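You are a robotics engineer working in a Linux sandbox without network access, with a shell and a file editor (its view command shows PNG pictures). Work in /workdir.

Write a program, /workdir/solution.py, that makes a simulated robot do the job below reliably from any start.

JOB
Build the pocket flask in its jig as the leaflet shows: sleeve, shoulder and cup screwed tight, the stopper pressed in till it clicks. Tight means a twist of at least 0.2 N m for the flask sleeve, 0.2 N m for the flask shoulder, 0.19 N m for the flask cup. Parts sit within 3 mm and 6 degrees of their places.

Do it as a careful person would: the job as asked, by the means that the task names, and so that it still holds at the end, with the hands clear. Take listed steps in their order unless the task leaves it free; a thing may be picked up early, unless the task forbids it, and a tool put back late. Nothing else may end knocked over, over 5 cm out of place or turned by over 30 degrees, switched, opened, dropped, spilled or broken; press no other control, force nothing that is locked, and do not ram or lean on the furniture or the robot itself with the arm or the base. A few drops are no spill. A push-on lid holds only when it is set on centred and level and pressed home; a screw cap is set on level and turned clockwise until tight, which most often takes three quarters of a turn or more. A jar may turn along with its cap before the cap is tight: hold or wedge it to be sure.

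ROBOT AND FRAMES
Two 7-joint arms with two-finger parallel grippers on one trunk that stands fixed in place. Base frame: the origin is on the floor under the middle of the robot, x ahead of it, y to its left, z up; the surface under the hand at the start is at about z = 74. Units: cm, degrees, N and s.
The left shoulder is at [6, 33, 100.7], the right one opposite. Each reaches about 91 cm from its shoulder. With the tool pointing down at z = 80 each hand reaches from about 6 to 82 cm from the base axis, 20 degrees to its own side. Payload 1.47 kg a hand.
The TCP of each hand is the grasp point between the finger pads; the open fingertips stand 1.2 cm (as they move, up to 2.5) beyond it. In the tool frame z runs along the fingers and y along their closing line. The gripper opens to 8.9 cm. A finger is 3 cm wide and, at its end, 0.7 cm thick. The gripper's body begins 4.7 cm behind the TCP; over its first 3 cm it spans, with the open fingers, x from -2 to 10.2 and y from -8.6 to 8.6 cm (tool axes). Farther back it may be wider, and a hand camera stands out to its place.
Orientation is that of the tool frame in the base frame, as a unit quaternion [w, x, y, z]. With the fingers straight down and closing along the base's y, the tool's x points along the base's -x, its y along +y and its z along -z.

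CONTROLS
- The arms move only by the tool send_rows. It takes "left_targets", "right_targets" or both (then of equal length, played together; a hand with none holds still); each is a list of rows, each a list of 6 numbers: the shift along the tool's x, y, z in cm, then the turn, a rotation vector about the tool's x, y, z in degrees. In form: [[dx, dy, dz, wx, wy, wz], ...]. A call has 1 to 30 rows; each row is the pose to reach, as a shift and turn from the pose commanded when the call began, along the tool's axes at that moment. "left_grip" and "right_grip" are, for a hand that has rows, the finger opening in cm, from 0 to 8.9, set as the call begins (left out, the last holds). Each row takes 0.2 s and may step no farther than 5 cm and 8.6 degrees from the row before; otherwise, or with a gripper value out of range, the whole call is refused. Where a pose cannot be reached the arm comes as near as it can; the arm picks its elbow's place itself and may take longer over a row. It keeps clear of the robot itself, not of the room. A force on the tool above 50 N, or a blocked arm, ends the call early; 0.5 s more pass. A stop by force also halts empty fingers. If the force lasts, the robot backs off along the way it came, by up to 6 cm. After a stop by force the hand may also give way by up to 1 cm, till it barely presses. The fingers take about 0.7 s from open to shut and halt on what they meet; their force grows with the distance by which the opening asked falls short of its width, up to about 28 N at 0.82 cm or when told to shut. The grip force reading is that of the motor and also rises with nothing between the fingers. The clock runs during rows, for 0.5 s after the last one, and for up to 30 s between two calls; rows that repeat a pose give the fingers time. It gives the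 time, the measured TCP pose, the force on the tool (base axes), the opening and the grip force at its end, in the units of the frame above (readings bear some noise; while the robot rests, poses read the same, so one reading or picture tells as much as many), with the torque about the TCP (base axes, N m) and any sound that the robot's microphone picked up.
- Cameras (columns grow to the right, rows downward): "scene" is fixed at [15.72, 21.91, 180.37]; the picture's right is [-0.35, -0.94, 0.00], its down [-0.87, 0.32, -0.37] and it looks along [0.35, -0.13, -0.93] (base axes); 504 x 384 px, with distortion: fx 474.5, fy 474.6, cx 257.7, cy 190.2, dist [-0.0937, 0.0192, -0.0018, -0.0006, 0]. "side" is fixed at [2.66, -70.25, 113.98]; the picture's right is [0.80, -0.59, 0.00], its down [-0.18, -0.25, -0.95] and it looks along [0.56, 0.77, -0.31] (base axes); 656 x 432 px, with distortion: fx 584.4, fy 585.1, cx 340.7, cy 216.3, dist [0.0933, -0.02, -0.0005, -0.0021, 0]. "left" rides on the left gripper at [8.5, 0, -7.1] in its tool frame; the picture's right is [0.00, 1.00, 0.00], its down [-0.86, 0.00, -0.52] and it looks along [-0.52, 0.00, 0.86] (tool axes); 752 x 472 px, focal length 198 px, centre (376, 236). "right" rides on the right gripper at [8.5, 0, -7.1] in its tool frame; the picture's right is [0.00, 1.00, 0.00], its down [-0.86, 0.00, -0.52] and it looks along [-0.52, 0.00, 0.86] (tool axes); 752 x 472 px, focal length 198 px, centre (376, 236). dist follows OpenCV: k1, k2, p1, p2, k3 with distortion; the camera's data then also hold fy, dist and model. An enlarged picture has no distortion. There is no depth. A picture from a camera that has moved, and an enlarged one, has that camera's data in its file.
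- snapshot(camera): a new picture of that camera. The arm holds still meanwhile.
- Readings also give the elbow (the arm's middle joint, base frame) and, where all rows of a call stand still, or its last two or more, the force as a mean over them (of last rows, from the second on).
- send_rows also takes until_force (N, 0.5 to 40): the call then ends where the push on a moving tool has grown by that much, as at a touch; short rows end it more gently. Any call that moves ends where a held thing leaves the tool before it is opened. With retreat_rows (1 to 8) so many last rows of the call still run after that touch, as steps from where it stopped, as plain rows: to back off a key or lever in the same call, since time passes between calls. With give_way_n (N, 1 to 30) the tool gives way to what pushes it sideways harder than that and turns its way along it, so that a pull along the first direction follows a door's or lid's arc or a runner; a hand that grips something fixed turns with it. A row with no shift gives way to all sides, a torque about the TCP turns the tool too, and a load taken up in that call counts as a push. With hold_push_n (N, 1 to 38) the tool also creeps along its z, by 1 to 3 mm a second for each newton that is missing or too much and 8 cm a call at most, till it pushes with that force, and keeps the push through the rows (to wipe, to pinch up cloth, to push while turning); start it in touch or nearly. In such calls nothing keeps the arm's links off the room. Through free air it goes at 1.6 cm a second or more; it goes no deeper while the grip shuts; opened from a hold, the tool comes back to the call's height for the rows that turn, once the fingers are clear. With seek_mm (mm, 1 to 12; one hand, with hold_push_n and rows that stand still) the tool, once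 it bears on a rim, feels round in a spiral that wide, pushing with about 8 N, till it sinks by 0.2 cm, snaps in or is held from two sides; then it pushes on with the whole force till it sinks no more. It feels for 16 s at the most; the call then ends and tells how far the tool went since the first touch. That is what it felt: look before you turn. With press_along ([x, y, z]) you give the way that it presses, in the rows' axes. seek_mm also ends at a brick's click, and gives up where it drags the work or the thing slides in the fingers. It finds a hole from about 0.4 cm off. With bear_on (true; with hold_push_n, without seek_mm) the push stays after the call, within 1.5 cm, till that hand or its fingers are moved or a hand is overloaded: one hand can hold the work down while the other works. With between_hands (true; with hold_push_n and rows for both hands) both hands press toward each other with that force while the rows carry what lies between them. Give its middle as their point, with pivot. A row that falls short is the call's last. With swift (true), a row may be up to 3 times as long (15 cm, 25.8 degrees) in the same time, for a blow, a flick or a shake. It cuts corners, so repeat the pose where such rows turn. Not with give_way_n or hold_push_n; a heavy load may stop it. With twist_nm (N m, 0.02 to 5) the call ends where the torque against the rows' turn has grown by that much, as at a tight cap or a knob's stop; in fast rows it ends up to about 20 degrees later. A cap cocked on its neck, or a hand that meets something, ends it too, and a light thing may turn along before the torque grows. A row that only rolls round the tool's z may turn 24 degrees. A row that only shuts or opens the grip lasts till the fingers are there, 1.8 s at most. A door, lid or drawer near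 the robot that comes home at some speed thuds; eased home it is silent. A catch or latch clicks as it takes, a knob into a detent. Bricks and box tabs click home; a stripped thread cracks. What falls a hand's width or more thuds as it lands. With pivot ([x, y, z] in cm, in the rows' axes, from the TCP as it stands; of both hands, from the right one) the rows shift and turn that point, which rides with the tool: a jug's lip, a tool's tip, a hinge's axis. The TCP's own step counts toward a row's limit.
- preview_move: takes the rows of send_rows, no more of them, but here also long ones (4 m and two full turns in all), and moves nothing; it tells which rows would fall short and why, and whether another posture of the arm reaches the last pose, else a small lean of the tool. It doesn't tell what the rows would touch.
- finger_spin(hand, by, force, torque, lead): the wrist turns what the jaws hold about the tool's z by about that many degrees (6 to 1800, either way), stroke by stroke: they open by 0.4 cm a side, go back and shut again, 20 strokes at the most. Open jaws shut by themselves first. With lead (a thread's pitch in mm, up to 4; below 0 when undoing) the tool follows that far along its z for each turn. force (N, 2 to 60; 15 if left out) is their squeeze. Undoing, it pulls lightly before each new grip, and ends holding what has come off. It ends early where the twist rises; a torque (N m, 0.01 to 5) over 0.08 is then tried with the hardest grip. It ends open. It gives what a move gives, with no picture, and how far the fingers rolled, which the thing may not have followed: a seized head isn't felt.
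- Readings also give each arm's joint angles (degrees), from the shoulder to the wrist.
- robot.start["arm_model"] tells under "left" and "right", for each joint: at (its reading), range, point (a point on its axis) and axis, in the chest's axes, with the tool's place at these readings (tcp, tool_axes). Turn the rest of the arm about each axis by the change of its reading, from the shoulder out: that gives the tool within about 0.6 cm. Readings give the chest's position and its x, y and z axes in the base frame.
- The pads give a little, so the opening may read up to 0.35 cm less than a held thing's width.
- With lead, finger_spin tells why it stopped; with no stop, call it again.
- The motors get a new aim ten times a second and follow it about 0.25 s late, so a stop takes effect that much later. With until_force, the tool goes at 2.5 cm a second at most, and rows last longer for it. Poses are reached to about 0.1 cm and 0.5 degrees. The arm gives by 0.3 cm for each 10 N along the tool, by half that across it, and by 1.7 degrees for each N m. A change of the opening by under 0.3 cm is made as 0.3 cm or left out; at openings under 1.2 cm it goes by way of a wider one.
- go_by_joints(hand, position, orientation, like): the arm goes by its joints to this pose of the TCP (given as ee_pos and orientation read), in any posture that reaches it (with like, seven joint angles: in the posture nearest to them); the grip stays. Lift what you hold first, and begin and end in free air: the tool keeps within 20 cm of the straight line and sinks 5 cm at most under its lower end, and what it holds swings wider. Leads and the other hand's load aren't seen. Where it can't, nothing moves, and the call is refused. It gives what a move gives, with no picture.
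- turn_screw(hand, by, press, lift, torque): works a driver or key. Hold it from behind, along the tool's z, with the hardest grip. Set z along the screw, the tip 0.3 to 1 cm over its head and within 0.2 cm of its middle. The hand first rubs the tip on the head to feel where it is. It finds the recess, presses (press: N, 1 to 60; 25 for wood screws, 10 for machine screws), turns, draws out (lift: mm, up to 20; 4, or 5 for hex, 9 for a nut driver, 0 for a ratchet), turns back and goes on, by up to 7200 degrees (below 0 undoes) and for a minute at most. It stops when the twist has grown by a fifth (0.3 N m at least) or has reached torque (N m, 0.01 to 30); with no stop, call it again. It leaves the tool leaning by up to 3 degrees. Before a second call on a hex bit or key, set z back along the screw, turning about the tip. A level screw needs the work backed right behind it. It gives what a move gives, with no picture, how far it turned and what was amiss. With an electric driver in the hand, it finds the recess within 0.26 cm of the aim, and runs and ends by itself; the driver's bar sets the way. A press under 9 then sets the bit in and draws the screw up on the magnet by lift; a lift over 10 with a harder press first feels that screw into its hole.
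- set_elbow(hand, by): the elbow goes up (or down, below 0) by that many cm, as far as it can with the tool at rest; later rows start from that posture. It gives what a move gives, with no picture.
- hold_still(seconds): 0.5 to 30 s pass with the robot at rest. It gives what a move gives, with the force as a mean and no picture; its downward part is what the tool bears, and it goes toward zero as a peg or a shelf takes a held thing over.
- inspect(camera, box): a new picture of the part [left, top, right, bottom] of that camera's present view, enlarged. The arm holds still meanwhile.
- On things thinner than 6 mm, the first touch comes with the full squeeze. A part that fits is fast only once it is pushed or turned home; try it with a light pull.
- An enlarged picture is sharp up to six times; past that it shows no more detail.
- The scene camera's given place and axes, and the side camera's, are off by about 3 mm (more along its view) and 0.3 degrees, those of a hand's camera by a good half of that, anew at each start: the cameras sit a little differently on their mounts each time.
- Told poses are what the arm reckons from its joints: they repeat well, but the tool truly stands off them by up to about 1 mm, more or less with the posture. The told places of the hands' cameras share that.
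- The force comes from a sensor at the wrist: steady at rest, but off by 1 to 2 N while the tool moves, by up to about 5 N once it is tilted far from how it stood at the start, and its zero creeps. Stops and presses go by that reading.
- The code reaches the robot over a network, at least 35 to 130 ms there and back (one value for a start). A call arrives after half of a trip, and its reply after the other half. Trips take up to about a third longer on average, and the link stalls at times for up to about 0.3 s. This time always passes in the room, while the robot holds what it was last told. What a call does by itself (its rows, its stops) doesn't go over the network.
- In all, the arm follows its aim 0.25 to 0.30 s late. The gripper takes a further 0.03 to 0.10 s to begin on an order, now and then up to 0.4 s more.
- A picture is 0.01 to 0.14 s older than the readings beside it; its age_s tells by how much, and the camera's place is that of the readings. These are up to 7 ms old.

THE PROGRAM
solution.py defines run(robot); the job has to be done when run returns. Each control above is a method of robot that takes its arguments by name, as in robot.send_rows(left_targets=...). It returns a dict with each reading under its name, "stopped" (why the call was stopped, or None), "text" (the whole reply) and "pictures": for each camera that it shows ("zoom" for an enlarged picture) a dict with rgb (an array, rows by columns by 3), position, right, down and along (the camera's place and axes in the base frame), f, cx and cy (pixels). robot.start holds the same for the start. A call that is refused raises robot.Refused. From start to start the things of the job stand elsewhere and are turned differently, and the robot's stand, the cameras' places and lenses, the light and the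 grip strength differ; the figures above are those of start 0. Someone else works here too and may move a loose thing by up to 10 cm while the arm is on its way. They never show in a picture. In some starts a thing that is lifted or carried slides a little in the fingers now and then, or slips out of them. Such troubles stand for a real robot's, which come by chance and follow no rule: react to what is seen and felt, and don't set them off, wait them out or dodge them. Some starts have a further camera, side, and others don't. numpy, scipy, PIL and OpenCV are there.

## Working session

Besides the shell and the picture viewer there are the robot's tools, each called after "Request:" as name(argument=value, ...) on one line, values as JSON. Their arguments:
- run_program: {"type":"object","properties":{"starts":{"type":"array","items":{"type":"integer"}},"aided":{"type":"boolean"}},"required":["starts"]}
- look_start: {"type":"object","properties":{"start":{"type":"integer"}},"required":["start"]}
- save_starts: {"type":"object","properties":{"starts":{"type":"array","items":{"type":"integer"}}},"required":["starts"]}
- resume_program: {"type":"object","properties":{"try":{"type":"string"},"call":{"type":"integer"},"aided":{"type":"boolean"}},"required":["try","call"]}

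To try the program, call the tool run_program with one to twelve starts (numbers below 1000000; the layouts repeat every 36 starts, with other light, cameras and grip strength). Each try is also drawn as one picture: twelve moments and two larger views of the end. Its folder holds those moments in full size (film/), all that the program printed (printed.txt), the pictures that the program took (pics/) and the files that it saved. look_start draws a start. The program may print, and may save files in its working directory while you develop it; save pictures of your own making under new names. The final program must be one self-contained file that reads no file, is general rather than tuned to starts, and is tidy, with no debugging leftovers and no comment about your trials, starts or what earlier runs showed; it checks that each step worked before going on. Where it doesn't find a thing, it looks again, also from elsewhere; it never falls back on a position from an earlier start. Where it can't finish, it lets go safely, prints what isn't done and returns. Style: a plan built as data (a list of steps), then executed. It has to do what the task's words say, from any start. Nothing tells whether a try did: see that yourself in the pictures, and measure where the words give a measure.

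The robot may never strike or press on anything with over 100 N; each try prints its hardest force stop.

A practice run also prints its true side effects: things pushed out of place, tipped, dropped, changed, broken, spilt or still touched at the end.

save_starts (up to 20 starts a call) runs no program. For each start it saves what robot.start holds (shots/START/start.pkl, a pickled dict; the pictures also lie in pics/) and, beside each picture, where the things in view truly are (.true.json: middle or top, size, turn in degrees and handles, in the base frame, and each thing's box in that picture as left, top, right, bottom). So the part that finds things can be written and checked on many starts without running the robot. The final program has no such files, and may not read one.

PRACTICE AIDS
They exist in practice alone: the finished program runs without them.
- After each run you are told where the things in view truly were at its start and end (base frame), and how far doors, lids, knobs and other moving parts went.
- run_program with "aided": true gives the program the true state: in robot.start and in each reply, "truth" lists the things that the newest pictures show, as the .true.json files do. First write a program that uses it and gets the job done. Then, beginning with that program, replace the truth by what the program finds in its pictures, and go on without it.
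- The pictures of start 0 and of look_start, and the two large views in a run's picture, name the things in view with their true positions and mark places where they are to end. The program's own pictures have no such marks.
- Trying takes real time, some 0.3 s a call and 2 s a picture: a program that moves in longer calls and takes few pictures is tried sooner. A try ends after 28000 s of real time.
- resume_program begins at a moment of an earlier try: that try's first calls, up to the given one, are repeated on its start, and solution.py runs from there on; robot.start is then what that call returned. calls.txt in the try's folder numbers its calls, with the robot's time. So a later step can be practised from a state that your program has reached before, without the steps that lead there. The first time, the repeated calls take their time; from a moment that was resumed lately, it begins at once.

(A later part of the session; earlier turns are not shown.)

```bash
cd /workdir; cat src/f_arm.py src/g_ways.py
```

```text
# ---------------------------------------------------------------- the arms

UPPER_ARM, FOREARM, WRIST_OFFSET, TOOL_LENGTH = 29.77, 35.12, 7.6, 24.7
STRETCH = 64.3              # the wrist's farthest distance from the shoulder


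class Chain:
    """An arm's joints, to foresee where its elbow goes."""

    def __init__(self, model, chest):
        self.at, self.range = np.array(model["at"]), np.array(model["range"])
        self.points, self.axes = np.array(model["point"]) + chest, unit(np.array(model["axis"]))
        self.tool = Pose(np.array(model["tcp"]) + chest, Rotation.from_matrix(np.transpose(model["tool_axes"])).as_matrix())

    def forward(self, joints):
        """The tool's pose, the joints' places and the Jacobian, in which a radian counts as 20 cm."""
        link, points, axes = Pose(np.zeros(3)), [], []
        for point, axis, angle in zip(self.points, self.axes, joints - self.at):
            points.append(link(point))
            axes.append(link.R @ axis)
            link = link @ Pose(np.zeros(3)).turned(axis * angle, point)
        tool, points, axes = link @ self.tool, np.array(points), np.array(axes)
        return tool, points, np.c_[np.cross(axes, tool.p - points), 20 * axes].T

    def track(self, joints, pose):
        """The joints after they have followed the tool to a pose nearby with the least motion."""
        for _ in range(20):
            tool, _, jacobian = self.forward(joints)
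            miss = np.r_[pose.p - tool.p, 20 * cv2.Rodrigues(pose.R @ tool.R.T)[0].ravel()]
            if np.linalg.norm(miss) < 0.02:
                break
            step = np.degrees(jacobian.T @ np.linalg.solve(jacobian @ jacobian.T + np.eye(6), miss))
            joints = joints + step / max(1, np.abs(step).max() / 6)
        return joints

    def swings(self, joints):
        """Other postures for the same tool pose, with the elbow swung to either side."""
        tool, _, jacobian = self.forward(joints)
        for sign in (1, -1):
            swung, way = joints, sign * np.linalg.svd(jacobian)[2][-1]
            for _ in range(7):
                swung = self.track(swung + 14 * way, tool)
                free = np.linalg.svd(self.forward(swung)[2])[2][-1]
                way = free * np.sign(free @ way)
                yield swung


class Arm:
    def __init__(self, robot, side):
        self.robot, self.side = robot, side
        self.sign = 1 if side == "left" else -1
        self.chain = Chain(robot.start["arm_model"][side], robot.start["chest position"])
        self.shoulder = self.chain.points[0]
        self.outermost = abs(self.shoulder[1]) + 2 if side == "left" else np.inf    # for elbow and wrist
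        self.mount, self.axis = CAMERA_AT, None     # the camera in the tool frame; the jig as this arm finds it
        self.reading = robot.start
        self.aim = self.pose        # the pose last commanded, from which rows are counted

    def read(self, name):
        return self.reading[f"{self.side}_{name}"]

    @property
    def pose(self):
        w, x, y, z = self.read("orientation")
        return Pose(np.array(self.read("ee_pos")), Rotation.from_quat([x, y, z, w]).as_matrix())

    @property
    def opening(self):
        return self.read("gripper_width")

    @property
    def force(self):
        return np.array(self.reading.get(self.side + "_mean force", self.read("force")))

    @property
    def stance(self):
        """The commanded pose, with its yaw counted as the last joint stands."""
        yaw = heading(self.aim.R[:, 1]) - 90
        tilt = np.degrees(np.arctan2(self.aim.R[2, 0], -self.aim.R[2, 2]))
        middle = heading(self.aim.p - self.shoulder) + 180 + self.sign * self.read("joint angles")[6]
        return Stance(self.aim.p, middle + wrap(yaw - middle), tilt)

    def unwound(self, stance):
        """The same stance with the yaw that the last joint reaches without passing its stop."""
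        middle = heading(stance.p - self.shoulder) + 180
        return Stance(stance.p, middle + wrap(stance.yaw - middle), stance.tilt)

    def posture(self, pose):
        """With the elbow up: the wrist as seen from the shoulder, and the way of the forearm."""
        knuckle = forearm = pose.p - TOOL_LENGTH * pose.axis - self.shoulder
        for _ in range(3):
            wrist = knuckle - WRIST_OFFSET * unit(forearm - (forearm @ pose.axis) * pose.axis)
            length, way = np.linalg.norm(wrist), unit(wrist)
            cosine = (FOREARM ** 2 + length ** 2 - UPPER_ARM ** 2) / (2 * FOREARM * length)
            bend = np.arccos(np.clip(cosine, -1, 1)) + np.radians(12.4)
            forearm = way * np.cos(bend) - unit(Z - way[2] * way) * np.sin(bend)
        return wrist, forearm

    def strain(self, stance):
        """How near the arm comes to a limit of its joints: 0 at ease, 1 or more where it cannot stand so."""
        wrist, forearm = self.posture(stance.pose)
        local = stance.pose.R.T @ forearm
        level_twist = wrap(stance.yaw - heading(stance.p - self.shoulder) - 180)
        twist = level_twist + wrap(heading(local) - level_twist)
        length = np.linalg.norm(wrist)
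        return max(0, 1 + (length - STRETCH) / 2.5, 1 + (23 - length) / 5,
                   1 + (max(abs(twist), abs(level_twist)) - 160) / 30, 1 + (abs(twist - level_twist) - 75) / 30,
                   1 + (20 - angle_between(local, Z)) / 15,
                   1 + (self.sign * (wrist + self.shoulder)[1] - self.outermost - 1.5) / 4)

    def drawn_in(self, stance, limit):
        """The stance, brought toward the shoulder if the wrist would be farther away than the limit."""
        wrist, _ = self.posture(stance.pose)
        excess = np.hypot(*wrist[:2]) - np.sqrt(max(limit ** 2 - wrist[2] ** 2, 0))
        return stance.shifted(-max(excess, 0) * unit(wrist * [1, 1, 0]))

    def call(self, control, **arguments):
        """Runs a control that leaves the tool at rest."""
        self.reading = getattr(self.robot, control)(hand=self.side, **arguments)
        self.aim = self.pose

    def take_posture(self, joints):
        """Sets the arm to the posture nearest to these joint angles; the tool stays where it is."""
        self.call("go_by_joints", position=self.read("ee_pos"), orientation=self.read("orientation"), like=joints)

    def send(self, poses, grip=None, **options):
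        """Plays poses as rows; returns why the call was stopped, if it was."""
        steps = [self.aim.inverse @ pose for pose in poses]
        options[self.side + "_targets"] = [
            np.r_[step.p, Rotation.from_matrix(step.R).as_rotvec(degrees=True)].tolist() for step in steps]
        if grip is not None:
            options[self.side + "_grip"] = float(np.clip(grip, 0, 8.9))
        self.reading = self.robot.send_rows(**options)
        stopped = self.reading["stopped"]
        self.aim, now = poses[-1], self.pose
        astray = stopped or "hold_push_n" in options or np.linalg.norm(now.p - self.aim.p) > 0.3
        trust = 1.0 if astray else 0.25 if np.linalg.norm(self.force) < 3 else 0.0
        twist = Rotation.from_matrix(now.R @ self.aim.R.T).as_rotvec(degrees=True)
        self.aim = Pose(self.aim.p + trust * (now.p - self.aim.p), turn(trust * twist) @ self.aim.R)
        return stopped

    def line(self, *stops, step=3.6, start=None):
        """Stances in even steps through the stops, from the start or from where the tool stands."""
        stances = [start or self.stance]
        for stop in map(self.unwound, stops):
            last = np.r_[stances[-1].p, stances[-1].yaw, stances[-1].tilt]
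            way = np.r_[stop.p, stop.yaw, stop.tilt] - last
            count = int(np.ceil(max(np.linalg.norm(way[:3]) / step, np.linalg.norm(way[3:]) / 7.5)))
            stances += [Stance(s[:3], *s[3:]) for s in last + np.outer(np.arange(1, count + 1), way) / max(count, 1)]
        return stances[1:] or stances

    def unease(self, joints, poses):
        """Along a way from this posture: 1 or more with the elbow far out, a joint near its stop or the wrist straight."""
        worst = []
        for pose in poses:
            joints = self.chain.track(joints, pose)
            elbow, wrist = self.chain.forward(joints)[1][3:5] - self.shoulder
            aside = abs(unit(np.cross(wrist, Z)) @ elbow)
            margin = np.minimum(joints - self.chain.range[:, 0], self.chain.range[:, 1] - joints).min()
            outward = self.sign * (elbow + self.shoulder)[1] - self.outermost
            worst.append(max(aside / 12, 1 + outward / 3, 1 + (8 - margin) / 30, 1 + (12 - abs(joints[5])) / 20))
        return np.array(worst)

    def ease_elbow(self, poses):
        """Swings the elbow if the way ahead calls for it; tells how many of the poses are then safe to play."""
        joints = np.array(self.read("joint angles"))
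        unease = self.unease(joints, poses)
        if unease.max() > 1:
            ways = [(self.unease(swung, [self.aim] + poses), swung) for swung in self.chain.swings(joints)]
            eased, swung = min(ways, key=lambda way: np.maximum(way[0], 0.7).mean() + 3 * max(way[0][:6].max(), 1))
            if np.maximum(eased, 1).mean() < np.maximum(unease, 1).mean() - 0.002 or eased.max() < 1:
                self.take_posture(swung.tolist())
                unease = self.unease(np.array(self.read("joint angles")), poses)
        return max(3, int(np.argmax(np.r_[unease > max(1, unease[0]), True])))

    def follow(self, stances, grip=None, ease=False, **options):
        """Goes through the stances and comes to rest."""
        poses = [stance.pose for stance in stances]
        while poses:
            count = self.ease_elbow(poses[:28]) if ease else 28
            now, poses = poses[:count], poses[count:]
            stopped = self.send(now + now[-1:] * 2, grip, **options)
            if stopped:
                raise Trouble(stopped)

    def move(self, *stops, grip=None, step=3.6):
        self.follow(self.line(*stops, step=step), grip)

    def feel(self, goal, force=3.0, step=0.25):
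        """Goes slowly to the goal, allowing for how the tool stands off its aim; tells whether it touched."""
        way = goal - self.pose.p
        count = int(np.clip(np.ceil(np.linalg.norm(way) / step), 1, 28))
        poses = [self.aim.shifted(way * (k + 1) / count) for k in range(count)]
        return bool(self.send(poses + poses[-1:] * 2, until_force=force))

    def bear(self, force, rows, **options):
        """Presses straight down and then rests where that has brought the tool; returns what was heard."""
        stopped = self.send([self.aim] * rows, hold_push_n=force, press_along=(self.aim.R.T @ -Z).tolist(), **options)
        heard = str(self.reading.get("heard"))
        if not stopped:
            self.take_posture(self.read("joint angles"))
        return heard

    def grip(self, opening):
        self.send([self.aim] * 4, opening)

    def look(self, point=None, radius=None):
        """A picture from the hand's camera: all it sees, or enlarged round a ball at this point."""
        if point is None:
            shot = self.robot.snapshot(camera=self.side)["pictures"][self.side]
        else:
            local = CAMERA_AXES @ (self.pose.inverse(point) - CAMERA_AT)
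            stretch = np.linalg.norm(local) / local[2]
            half = np.clip(FOCAL * radius * stretch / local[2], 40, 235) * MIDDLE / MIDDLE[1]
            middle = np.clip(MIDDLE + FOCAL * local[:2] / local[2], half, 2 * MIDDLE - half)
            box = [int(v) for v in np.r_[middle - half, middle + half]]
            shot = self.robot.inspect(camera=self.side, box=box)["pictures"]["zoom"]
        return Picture(shot, self.pose.p, self.opening, self.mount)


# ---------------------------------------------------------------- choosing how to take and set a part

SIGHT = 5.5                 # how far the hand stands aside so that its camera sees what is under it
NEVER = 100.0               # the cost of a stance that cannot be taken


@dataclass(eq=False)
class Step:
    part: Shape
    mark: Shape             # what it is centred on
    seat: float             # height of its underside over the bench when it is home
    hold: float             # height on it at which the fingers take it
    twist: float = 0.0      # it is screwed on this tight
    pressed: bool = False   # it is pressed in till it clicks
    early: float = 0.0      # it is let go, or meets its thread, this far above its seat
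    soft: bool = False      # it squashes in the grip and slides out at a touch
    wall: float = 0.0       # it is taken by its wall, so that it stays round; the fingers then stand this far apart
    slack: float = 0.27     # how far above its seat it may seem to be and still count as home
    way_round: float = None  # heading of its x axis, where that matters

    @property
    def width(self):
        return self.wall or 2 * self.part.radius

    @property
    def offset(self):
        """How far the middle between the fingers lies from the part's axis."""
        return self.part.radius - self.width / 2

    def stance(self, pose, yaw, lean):
        """Where the hand stands to hold the part at this pose; lean is its tilt when the part is upright."""
        toward_camera = turn(yaw * Z) @ -X
        stance = Stance(np.zeros(3), yaw, wrap(lean + np.degrees(np.arctan2(-pose.axis @ toward_camera, pose.axis[2]))))
        if self.part.long:
            height, beyond = self.hold, 1.2
        else:
            height, beyond = self.hold + 1.1 * abs(np.sin(np.radians(lean))), 0.0
        return stance.shifted(pose([0, 0, height]) + stance.pose.R @ [0, self.offset, beyond - tip_reach(self.width)])


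@dataclass
class Way:
    """One way to carry a part from where it is to a goal."""
    cost: float
    arm: Arm
    lean: float
    pick_yaw: float
    put_yaw: float
    goal: Pose


def lies(pose):
    return abs(pose.axis[2]) < 0.7


def upright(pose):
    """The axes of a part that stands upright and faces the same way."""
    return turn(heading(pose.R[:, 0]) * Z)


def yaws_for(pose, lean):
    """The yaws at which the fingers close across the part's axis."""
    return np.array([heading(pose.axis) + 180 * (lean > 0)]) if lies(pose) else np.arange(0, 360, 10.0)


def aside(stance):
    """The stance, moved so that the camera is nearer to being over where the fingers were."""
    return stance.shifted(turn(stance.yaw * Z) @ X * SIGHT)


def stance_costs(bench, arm, stances, opening, skip, lift):
    """What it costs to work at each of these stances and to rise from it by lift."""
    room = bench.room([stance.pose for stance in stances], hand_balls(opening), skip)
    strain = np.array([max(arm.strain(Stance(stance.p + rise * Z, stance.yaw, share * stance.tilt))
                           for rise, share in [(0, 1), (lift, 1)] + [(lift, 0.5)] * int(abs(stance.tilt) > 45))
                       for stance in stances])
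    return 6 * np.maximum(1.3 - room, 0) ** 2 + 2 * strain ** 2 + NEVER * ((room < 0.1) | (strain >= 1))


def choose_way(bench, arms, step, goals, skip=(), lift=5.0):
    """The best way to bring the part to one of the goals, or None."""
    pose, best = bench.things[step.part], None
    if lies(pose):
        leans = [sign * lean for sign in (1, -1) for lean in range(45, 121, 10)]
    else:
        leans = [wrap(tilt + 180 * (pose.axis[2] < 0)) for tilt in
                 ((0, 8, -8, 15, -15, 22, -22, 30) if pose.axis[2] > 0 else (35, -35, 45, -45))]
    for arm, lean in product(arms, leans):
        yaws = yaws_for(pose, lean)
        picks = [step.stance(pose, yaw, lean) for yaw in yaws]
        if not bench.within(arm, picks[0].p):
            continue
        rate = 0.02 if lies(pose) else 0.08
        beside = [step.part, *skip] if bench.on_jig(step.part) else [step.part]
        first = stance_costs(bench, arm, picks, step.width + 1.6, beside, 5) + rate * abs(picks[0].tilt)
        first += 0.01 * np.linalg.norm(pose.p - arm.shoulder)
        if step.way_round is not None:
            first += NEVER * (np.abs(wrap(yaws - heading(pose.R[:, 0]), 180)) > 35)
        for goal in goals:
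            put_yaws = yaws_for(goal, lean)
            puts = [step.stance(goal, yaw, lean) for yaw in put_yaws]
            bound = best.cost if best else NEVER
            if first.min() >= bound or not -70 < puts[0].tilt < 86 or not bench.within(arm, puts[0].p):
                continue
            second = stance_costs(bench, arm, puts, step.width + 1, [step.part, *skip], lift) + rate * abs(puts[0].tilt)
            turned = wrap(put_yaws - yaws[:, None])
            costs = first[:, None] + second + 0.002 * np.abs(turned)
            if step.way_round is not None:
                costs += NEVER * (np.abs(wrap(turned + heading(pose.R[:, 0]) - step.way_round)) > 5)
            i, j = np.unravel_index(costs.argmin(), costs.shape)
            if costs[i, j] < bound:
                best = Way(costs[i, j], arm, lean, yaws[i], put_yaws[j], goal)
    return best


def easiest_grip(bench, arms, step, pose, skip):
    """The arm and the yaw with which the part is best held from straight above."""
    yaws = yaws_for(pose, 0)
    costs = np.array([stance_costs(bench, arm, [step.stance(pose, yaw, 0) for yaw in yaws], step.width + 1.6,
                                   [step.part, *skip], 0) for arm in arms])
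    i, j = np.unravel_index(costs.argmin(), costs.shape)
    return arms[i], yaws[j]


def free_spots(bench, arms, part, radius):
    """A few bare places on the bench, within easy reach, where a thing of this radius may be put."""
    jig, here = bench.things[JIG].p, part.middle(bench.things[part])
    places = jig + grid((X, 19, 2), (Y, 42, 2))
    free = np.min([shape.distance(pose.inverse(places + Z)) for shape, pose in bench.things.items() if shape is not part]
                  + [bench.from_plates(places[None])[0], np.linalg.norm(places - jig, axis=1) - 11,
                     bench.wall - 10 - places[:, 1]], axis=0)
    reach = np.min([np.linalg.norm((places - arm.shoulder)[:, :2], axis=1) for arm in arms], axis=0)
    cost = (np.maximum(radius + 3 - free, 0) + 0.03 * np.linalg.norm(places - here, axis=1)
            + 0.3 * np.maximum(np.abs(reach - 50) - 7, 0))
    spots = []
    for k in np.argsort(cost):
        if free[k] > radius + 0.7 and len(spots) < 5 and all(np.linalg.norm(places[k] - spot) > 7 for spot in spots):
            spots.append(places[k])
    return spots


def way_to_right(bench, arms, step):
    """A way to stand a part up on the bench, else to lay it so that it can be stood up next."""
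    part = step.part
    way = choose_way(bench, arms, step, [Pose(spot) for spot in free_spots(bench, arms, part, part.radius)])
    if way and way.cost < 5:
        return way
    goals = []
    for spot in free_spots(bench, arms, part, np.hypot(part.radius, part.height / 2)):
        arm = min(arms, key=lambda arm: np.linalg.norm(arm.shoulder - spot))
        axes = turn((heading(spot - arm.shoulder) - 55 * arm.sign) * Z) @ turn(90 * Y)
        goals.append(Pose(spot + part.radius * Z - axes[:, 2] * part.height / 2, axes))
    other = choose_way(bench, arms, step, goals)
    return other if other and (not way or other.cost + 3 < way.cost) else way


def way_back(bench, arm, step):
    """A way to set a held part down on the bench, upright or lying as it is."""
    pose, now = bench.things[step.part], arm.stance
    ways = []
    for spot in free_spots(bench, [arm], step.part, np.hypot(step.part.radius, step.part.height / 2 * lies(pose))):
        goal = (Pose(spot + step.part.radius * Z - pose.axis * step.part.height / 2, pose.R) if lies(pose) else Pose(spot))
        lean = now.tilt - step.stance(pose, now.yaw, 0).tilt
        yaws = [now.yaw] if lies(pose) else yaws_for(goal, lean)
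        costs = stance_costs(bench, arm, [step.stance(goal, yaw, lean) for yaw in yaws], step.width + 1.2, [step.part], 5)
        ways.append(Way(costs.min() + NEVER * (not bench.within(arm, spot)), arm, lean, now.yaw, yaws[costs.argmin()], goal))
    return min(ways, key=lambda way: way.cost)
```

```bash
cd /workdir; cat src/h_work.py
```

```text
# ---------------------------------------------------------------- the work

PITCH = 3.5                 # of the threads, mm
SQUEEZE = 0.9               # by how much less than a part's width the fingers shut
LEAST_TWIST = 0.3           # what has to do if the fingers slip before a part's own twist is reached
TRIES = 6


class Builder:
    def __init__(self, robot):
        self.robot = robot
        self.arms = [Arm(robot, "left"), Arm(robot, "right")]
        self.bench = Bench()
        self.built = [JIG]      # the things that are home on the jig's axis
        self.holder = None      # the arm that holds a part
        self.grasp = None       # that part's pose in the tool frame

    @property
    def jig(self):
        return self.bench.things[JIG]

    @property
    def top(self):
        """The height of what stands on the jig."""
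        return max(shape.top(pose) for shape, pose in self.bench.things.items() if self.bench.on_jig(shape))

    @property
    def held(self):
        return self.holder.pose @ self.grasp

    def stack(self, without=None):
        return [(shape, self.bench.things[shape]) for shape in self.built if shape is not without]

    # -------- getting about

    def travel(self, arm, goal, opening=None, load=None):
        """Goes up, across and down by feel to a stance, no higher over the things between than it takes."""
        balls = hand_balls(max(opening or 0, arm.opening))
        if load:
            balls = np.r_[balls, load_balls(load, self.grasp)]

        def room(stances, doubt=0):
            return self.bench.room([stance.pose for stance in stances], balls, [load], doubt).min()

        start, goal = arm.stance, arm.unwound(goal)
        limit = max(STRETCH - 1, *(np.linalg.norm(arm.posture(end.pose)[0]) for end in (start, goal)))
        at_ends = min(1.5, room([start, goal]) - 0.1)
        between = min(1.5, room([start.at_height(125), goal.at_height(125)]) - 0.1)
        for height in np.arange(max(start.p[2], goal.p[2]), 125, 1.5):
            stops = [start.at_height(height), goal.at_height(height)]
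            if max(abs(start.tilt), abs(goal.tilt)) > 20 and abs(goal.yaw - start.yaw) > 30:
                stops[1:1] = [Stance(stop.p, stop.yaw) for stop in stops]   # it turns with the fingers down
            up, across, down = ([arm.drawn_in(stance, limit) for stance in leg] for leg in
                                (arm.line(stops[0]), arm.line(*stops[1:], start=stops[0]), arm.line(goal, start=stops[-1])))
            if room(up + down) >= at_ends and room(across, doubt=10) >= between:
                arm.follow(up + across, opening, ease=True)
                return arm.follow(down, until_force=5) if height > goal.p[2] + 0.1 else None
        raise Trouble("there is no clear way for the hand")

    def park(self, arm):
        y = max(arm.sign * self.bench.middle + 33, 27) * arm.sign
        stance = Stance(np.array([46, y, 103.0]), 180 - 90 * arm.sign)
        if np.linalg.norm(arm.pose.p - stance.p) > 1:
            self.travel(arm, stance)

    def make_room(self, arm):
        for other in self.arms:
            if other is not arm:
                self.park(other)

    # -------- looking round

    def look_round(self, shift=0.0):
        """Pictures of the whole bench from above, half of them by each hand."""
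        pictures = []
        for arm, rows in zip(self.arms, ((28, 4), (-26, 0))):
            self.make_room(arm)
            for x, y in ((44, rows[0]), (64, rows[0]), (64, rows[1]), (44, rows[1])):
                stance = Stance(np.array([x + shift, y - arm.sign * abs(shift), 101.0]), 180 + 90 * arm.sign, 31)
                self.travel(arm, arm.drawn_in(stance, STRETCH - 1), 8.9)
                pictures.append(arm.look())
        return pictures

    def calibrate(self, arm):
        """Looks at the jig from two opposite sides, which tells its place and how the camera sits."""
        self.make_room(arm)
        fits, axes = [], []
        for side in (90, 270):
            stance = Stance(self.jig([0, 0, 11]), heading(self.jig.p - arm.shoulder) + side)
            self.travel(arm, arm.drawn_in(stance, STRETCH - 1), 7)
            picture = arm.look(self.jig([0, 0, 2]), 5)
            guess, _ = search(picture, JIG, self.jig, grid((X, 0.8, 0.1), (Y, 0.8, 0.1)))
            fits.append(refine([picture], JIG, guess, [X, Y, Z], [3 * Z]))
            axes.append(picture.tool.R)
        if min(fit.match for fit in fits) < 0.6:
            raise Trouble("the jig does not show clearly")
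        answer = np.linalg.lstsq(np.vstack([np.c_[X, Y, -R] for R in axes]),
                                 np.concatenate([fit.pose.p - BENCH * Z for fit in fits]), rcond=None)[0]
        arm.mount = arm.mount + answer[2:]
        arm.axis = np.r_[answer[:2], BENCH]
        self.bench.things[JIG] = Pose(arm.axis, fits[-1].pose.R)

    # -------- taking a part

    def sight_loose(self, arm, step):
        """Measures a part's place from close by."""
        part, pose = step.part, self.bench.things[step.part]
        picture = arm.look(part.middle(pose), np.hypot(part.radius, part.height / 2) + 1)
        turns = span(6, 2)[:, None] * Z if lies(pose) or step.way_round is not None else [0 * Z]
        guess, _ = search(picture, part, pose, grid((X, 0.7, 0.1), (Y, 0.7, 0.1)), turns)
        fit = refine([picture], part, guess, [X, Y], [3 * Z] * (len(turns) > 1))
        if fit.match < 0.45:
            raise Trouble("it is not where it was")
        return fit.pose

    def pick(self, step, way):
        arm, part, pose = way.arm, step.part, self.bench.things[step.part]
        top, yaw, on_jig = part.top(pose), way.pick_yaw, self.bench.on_jig(part)
        self.make_room(arm)
        self.travel(arm, step.stance(pose, yaw, way.lean).at_height(top + 4.5), step.width + 1.6)
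        if not on_jig:
            pose = self.bench.things[part] = self.sight_loose(arm, step)
        stance = step.stance(pose, yaw + wrap(heading(pose.axis) - yaw, 180) * lies(pose), way.lean)
        arm.move(stance.at_height(top + 3))
        if arm.feel(stance.p, force=4, step=0.45) and arm.pose.p[2] > stance.p[2] + 0.2:
            raise Trouble("the fingers met something beside it")
        self.grasp = arm.pose.inverse @ pose
        self.grasp = self.grasp.shifted(-(self.grasp([0, 0, step.hold])[1] + step.offset) * Y)
        arm.grip(step.width - SQUEEZE)
        self.note("grip", arm.opening, arm.read("grip_force"), arm.force)
        if abs(arm.opening - step.width) > 0.4 and not step.soft:
            arm.grip(step.width + 1.2)
            raise Trouble("the fingers do not hold it as meant")
        if on_jig and step.twist:
            arm.call("finger_spin", by=-720, force=25, lead=-PITCH)
        self.holder = arm
        del self.bench.things[part]
        arm.move(arm.stance.shifted(3 * Z), step=1.0)

    def sight_held(self, step):
        """Measures how the part sits in the fingers, in which it may have slid."""
        arm, part, pose = self.holder, step.part, self.held
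        picture = arm.look(part.middle(pose), np.hypot(part.radius, part.height / 2) + 1)
        across = arm.pose.R[:, 1]
        ahead = np.cross(across, pose.axis)
        squash = np.eye(3) - np.outer(across, across) * step.soft * (1 - (arm.opening + 0.05) / step.width)
        pose = Pose(pose.p, squash @ pose.R)
        turns = [3 * pose.axis] * (step.way_round is not None)
        fit = refine([picture], part, pose, [0.05 * ahead, 0.1 * across, 0.02 * pose.axis], turns)
        if fit.match < 0.7:
            guess, _ = search(picture, part, pose.shifted(-0.4 * pose.axis), grid((ahead, 1.0, 0.1), (pose.axis, 1.2, 0.1)),
                              span(18, 3)[:, None] * across)
            slid = refine([picture], part, guess, [ahead, 0.1 * across, pose.axis], [5 * across] + turns)
            fit = slid if slid.match > max(0.5, fit.match + 0.15) else fit
        if fit.match < 0.35:
            raise Trouble("it does not show between the fingers")
        pose = Pose(fit.pose.p, Rotation.from_matrix(np.linalg.solve(squash, fit.pose.R)).as_matrix())
        if part is FOOT:
            guess, _ = search(picture, FOOT_HEXAGON, pose, grid((Z, 0.15, 0.05)), span(30, 1)[:, None] * pose.axis, 0.05)
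            pose = Pose(pose.p, refine([picture], FOOT_HEXAGON, guess, 0.1 * np.eye(3), [3 * pose.axis], reach=0.08).pose.R)
        self.grasp = arm.pose.inverse @ pose

    def let_go(self, step):
        """Opens the fingers and draws them clear of the part."""
        arm, pose = self.holder, self.held
        arm.grip(step.width + 1.2)
        self.holder, self.bench.things[step.part] = None, pose
        if abs(arm.stance.tilt) > 35:
            arm.move(arm.stance.shifted(2 * Z - 4 * arm.aim.axis), step=2)
        else:
            arm.move(arm.drawn_in(arm.stance.at_height(step.part.top(pose) + 4.5), STRETCH + 0.3), step=1.5)

    def put_down(self, step, way):
        """Sets the held part on the bench at the way's goal."""
        arm, stance = way.arm, step.stance(way.goal, way.put_yaw, way.lean)
        self.travel(arm, stance.shifted(4 * Z), load=step.part)
        self.sight_held(step)
        if not lies(way.goal):
            stance = self.level(step, way.goal.p)
        arm.move(stance.shifted(1.5 * Z), step=1.5)
        arm.feel(stance.p - (0 if step.soft else 0.6) * Z, step=0.2)
        self.let_go(step)
        self.bench.things[step.part] = Pose(way.goal.p, way.goal.R if lies(way.goal) else upright(self.bench.things[step.part]))

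    def set_right(self, step):
        """Stands a part up that lies on its side or on its head."""
        for _ in range(3):
            if self.bench.things[step.part].axis[2] > 0.7:
                return
            way = way_to_right(self.bench, self.arms, step)
            if not way:
                raise Trouble("there is no way to stand it up")
            self.pick(step, way)
            self.put_down(step, way)

    # -------- fitting a part

    def sight_mark(self, step):
        """Where the holding hand's camera, standing as it does, sees the axis that the part has to go on."""
        arm, mark = self.holder, step.mark
        pose = Pose(np.r_[arm.axis[:2], self.bench.things[mark].p[2]], self.bench.things[mark].R)
        picture = arm.look(pose([0, 0, mark.height]), mark.radius + 1)
        others = self.stack(mark) + [(step.part, self.held)]
        guess, _ = search(picture, mark, pose, grid((X, 0.25, 0.05), (Y, 0.25, 0.05)), step=0.05, others=others)
        fit = refine([picture], mark, guess, [0.2 * X, 0.2 * Y], others=others, reach=0.08)
        return (fit.pose.p if fit.match > 0.45 else arm.axis)[:2]

    def level(self, step, place, turn_by=0.0):
        """The stance in which the held part stands upright at this place."""
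        now = self.holder.stance
        lean = np.degrees(np.arcsin(self.held.axis @ turn(now.yaw * Z) @ -X))
        stance = Stance(np.zeros(3), now.yaw + turn_by, now.tilt + lean)
        return stance.shifted(place - stance.pose.R @ self.grasp.p)

    def lower(self, axis, lowest, force):
        """Lets the held part down along the axis until it meets this force or is at the lowest height."""
        arm = self.holder
        for height in [*np.arange(self.held.p[2] - 4, lowest + 1.5, -4.0), lowest]:
            if arm.feel(np.r_[axis, height] - arm.pose.R @ self.grasp.p, force, step=0.2 if height == lowest else 0.3):
                return

    def seat(self, step, way):
        """Brings the held part over the jig and lowers it onto its seat, feeling for the way in if it bears on a rim."""
        arm, part, top, rest = way.arm, step.part, self.top, BENCH + step.seat + step.early
        over = step.stance(Pose(np.r_[arm.axis[:2], top + 1.7]), way.put_yaw, way.lean)
        for _ in range(3):
            self.travel(arm, arm.drawn_in(aside(over), STRETCH), load=part)
            self.sight_held(step)
            axis = self.sight_mark(step)
            facing = heading(self.held.R[:, 0])
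            turn_by = (wrap(heading(self.jig.R[:, 0]) - facing, 60) if part is FOOT
                       else 0 if step.way_round is None else wrap(step.way_round - facing))
            stance = self.level(step, np.r_[axis, top + 0.6], turn_by)
            arm.move(stance.shifted(1.1 * Z), stance, step=1.5)
            lowest = rest if part is SPRING or step.soft else rest - 0.4
            self.lower(axis, lowest, force=3)
            self.note("put", self.held.p - arm.axis, arm.force)
            if self.held.p[2] > rest + 0.2 and not step.soft:
                self.lower(axis, lowest, force=9)
                self.note("firm", self.held.p - arm.axis, arm.force)
            if self.held.p[2] > rest + 0.25 and not step.soft:
                arm.bear(8, rows=5, seek_mm=3)
                self.note("seek", self.held.p - arm.axis, arm.force, arm.reading["stopped"])
            if self.held.p[2] < rest + 0.3 or step.soft:
                return
            arm.move(arm.stance.shifted((top + 1.7 - self.held.p[2]) * Z), step=1.0)
        raise Trouble("it does not go down to its seat")

    def press(self, step):
        arm = self.holder
        for force in (24, 30, 36):
            heard = arm.bear(force, rows=10)
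            self.note("press", force, self.held.p - arm.axis, arm.force, heard)
            if "click" in heard or "snap" in heard:
                return
        self.let_go(step)
        raise Trouble("it does not click")

    def screw(self, step, way):
        """Turns the part until it is tight, with a fresh, upright grip if the hand leans."""
        arm, pose = way.arm, Pose(self.jig([0, 0, step.seat + step.early]))
        if abs(arm.stance.tilt) > 2.5:
            self.let_go(step)
            arm, yaw = easiest_grip(self.bench, self.arms, step, pose, self.built)
            stance = step.stance(Pose(np.r_[arm.axis[:2], pose.p[2]]), yaw, 0)
            self.make_room(arm)
            self.travel(arm, arm.drawn_in(stance.at_height(self.top + 3), STRETCH + 0.3), step.width + 1.6)
            arm.feel(stance.p, force=4, step=0.45)
            self.holder, self.grasp = arm, arm.pose.inverse @ pose
        rolled = 0
        for twist in (step.twist, step.twist, LEAST_TWIST, LEAST_TWIST):
            arm.call("finger_spin", by=720, force=25, torque=twist, lead=PITCH)
            rolled += arm.reading["fingers rolled"]
            tight = "twist" in str(arm.reading["stopped"])
            self.note("spin", self.held.p - arm.axis, rolled, arm.reading["stopped"], arm.force, arm.reading.get("heard"))
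            if tight and rolled > 400:
                return self.probe(step, arm)
        self.let_go(step)
        raise Trouble("it does not screw down")

    def check(self, step, arm):
        """Makes sure by eye that the part is home; if not, notes where on the jig it lies."""
        part, others = step.part, self.stack()
        home = Pose(np.r_[arm.axis[:2], BENCH + step.seat], upright(self.bench.things.pop(part)))
        picture = arm.look(home([0, 0, part.height]), part.radius + 2)
        turns = [3 * Z] * (step.way_round is not None)
        for reach, leans in ((0.3, [0]), (1.5, [0, 8, 16, 24])):
            shifts = grid((X, reach, reach / 10 + 0.02), (Y, reach, reach / 10 + 0.02), (Z, 0.45, 0.15)) + 0.3 * Z
            tilts = [turn(side * Z) @ X * lean for lean in leans for side in range(0, 360, 45 if lean else 360)]
            guess, _ = search(picture, part, home, shifts, tilts, reach / 10 + 0.02, others)
            fit = refine([picture], part, guess, [X, Y, Z], [5 * X, 5 * Y] + turns, others)
            if fit.match > 0.6:
                break
        off, lean = part.middle(fit.pose) - part.middle(home), angle_between(fit.pose.axis, Z)
        self.note("check", off, round(lean, 1), round(fit.match, 2))
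        self.peek(step, "after")
        if fit.match < 0.5:
            raise Trouble("it does not show on the jig")
        if off[2] > step.slack or np.hypot(*off[:2]) > 0.35 or lean > 4.5:
            self.bench.things[part] = Pose(home.p + np.r_[off[:2], max(off[2], 0)], upright(fit.pose))
            raise Trouble("it sits askew")
        self.bench.things[part] = Pose(home.p, upright(fit.pose))

    def fit(self, step):
        """One try at a step, from wherever its part is now."""
        part = step.part
        if part not in self.bench.things:
            raise Trouble("it is not to be found")
        self.set_right(step)
        goal = Pose(self.jig([0, 0, step.seat]))
        way = choose_way(self.bench, self.arms, step, [goal], self.built, self.top + 1.7 - goal.p[2])
        if not way:
            raise Trouble("there is no way to take it")
        self.note("way", part.name, way.arm.side, np.array([way.cost, way.lean, way.pick_yaw, way.put_yaw]))
        self.pick(step, way)
        self.seat(step, way)
        if step.pressed:
            self.press(step)
        if step.twist:
            self.screw(step, way)
        arm = self.holder
        self.let_go(step)
        self.check(step, arm)
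        self.built.append(part)

    def recover(self, step):
        """Frees the hands and finds out anew where the loose parts are."""
        for arm in self.arms:
            if arm is self.holder:
                try:
                    self.sight_held(step)
                    self.bench.things[step.part] = self.held
                    way = way_back(self.bench, arm, step)
                    self.put_down(step, way)
                except Trouble:
                    self.holder = None
        if not self.bench.on_jig(step.part):
            self.survey()

    def build(self, plan):
        """Works through the plan; returns the steps that could not be done."""
        for k, step in enumerate(plan):
            for _ in range(TRIES):
                try:
                    self.fit(step)
                    break
                except Trouble as trouble:
                    print(f"{step.part.name}: {trouble}")
                    self.note("TROUBLE", trouble)
                    self.recover(step)
            else:
                return plan[k:]
        return []


PLAN = [
    Step(FOOT, JIG, seat=1.2, hold=1.1),
    Step(SPRING, FOOT, seat=2.8, hold=1.0, early=0.65, slack=0.6),
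    Step(CUSHION, FOOT, seat=4.0, hold=1.1, wall=0.75),
    Step(LINER, CUSHION, seat=4.85, hold=8.4),
    Step(SPACER, LINER, seat=14.7, hold=0.2),
    Step(SLEEVE, JIG, seat=3.4, hold=11.4, early=0.55, twist=0.5),
    Step(SEAL, SLEEVE, seat=16.75, hold=0.2, early=0.05, soft=True),
    Step(SHOULDER, SLEEVE, seat=16.1, hold=0.85, early=0.55, twist=0.5),
    Step(RING, SHOULDER, seat=17.9, hold=0.1, way_round=-90),
    Step(STOPPER, SHOULDER, seat=18.9, hold=1.4, early=0.1, pressed=True),
    Step(BEAKER, RING, seat=19.45, hold=1.0),
    Step(CUP, RING, seat=18.5, hold=0.9, early=0.55, twist=0.4),
]
```

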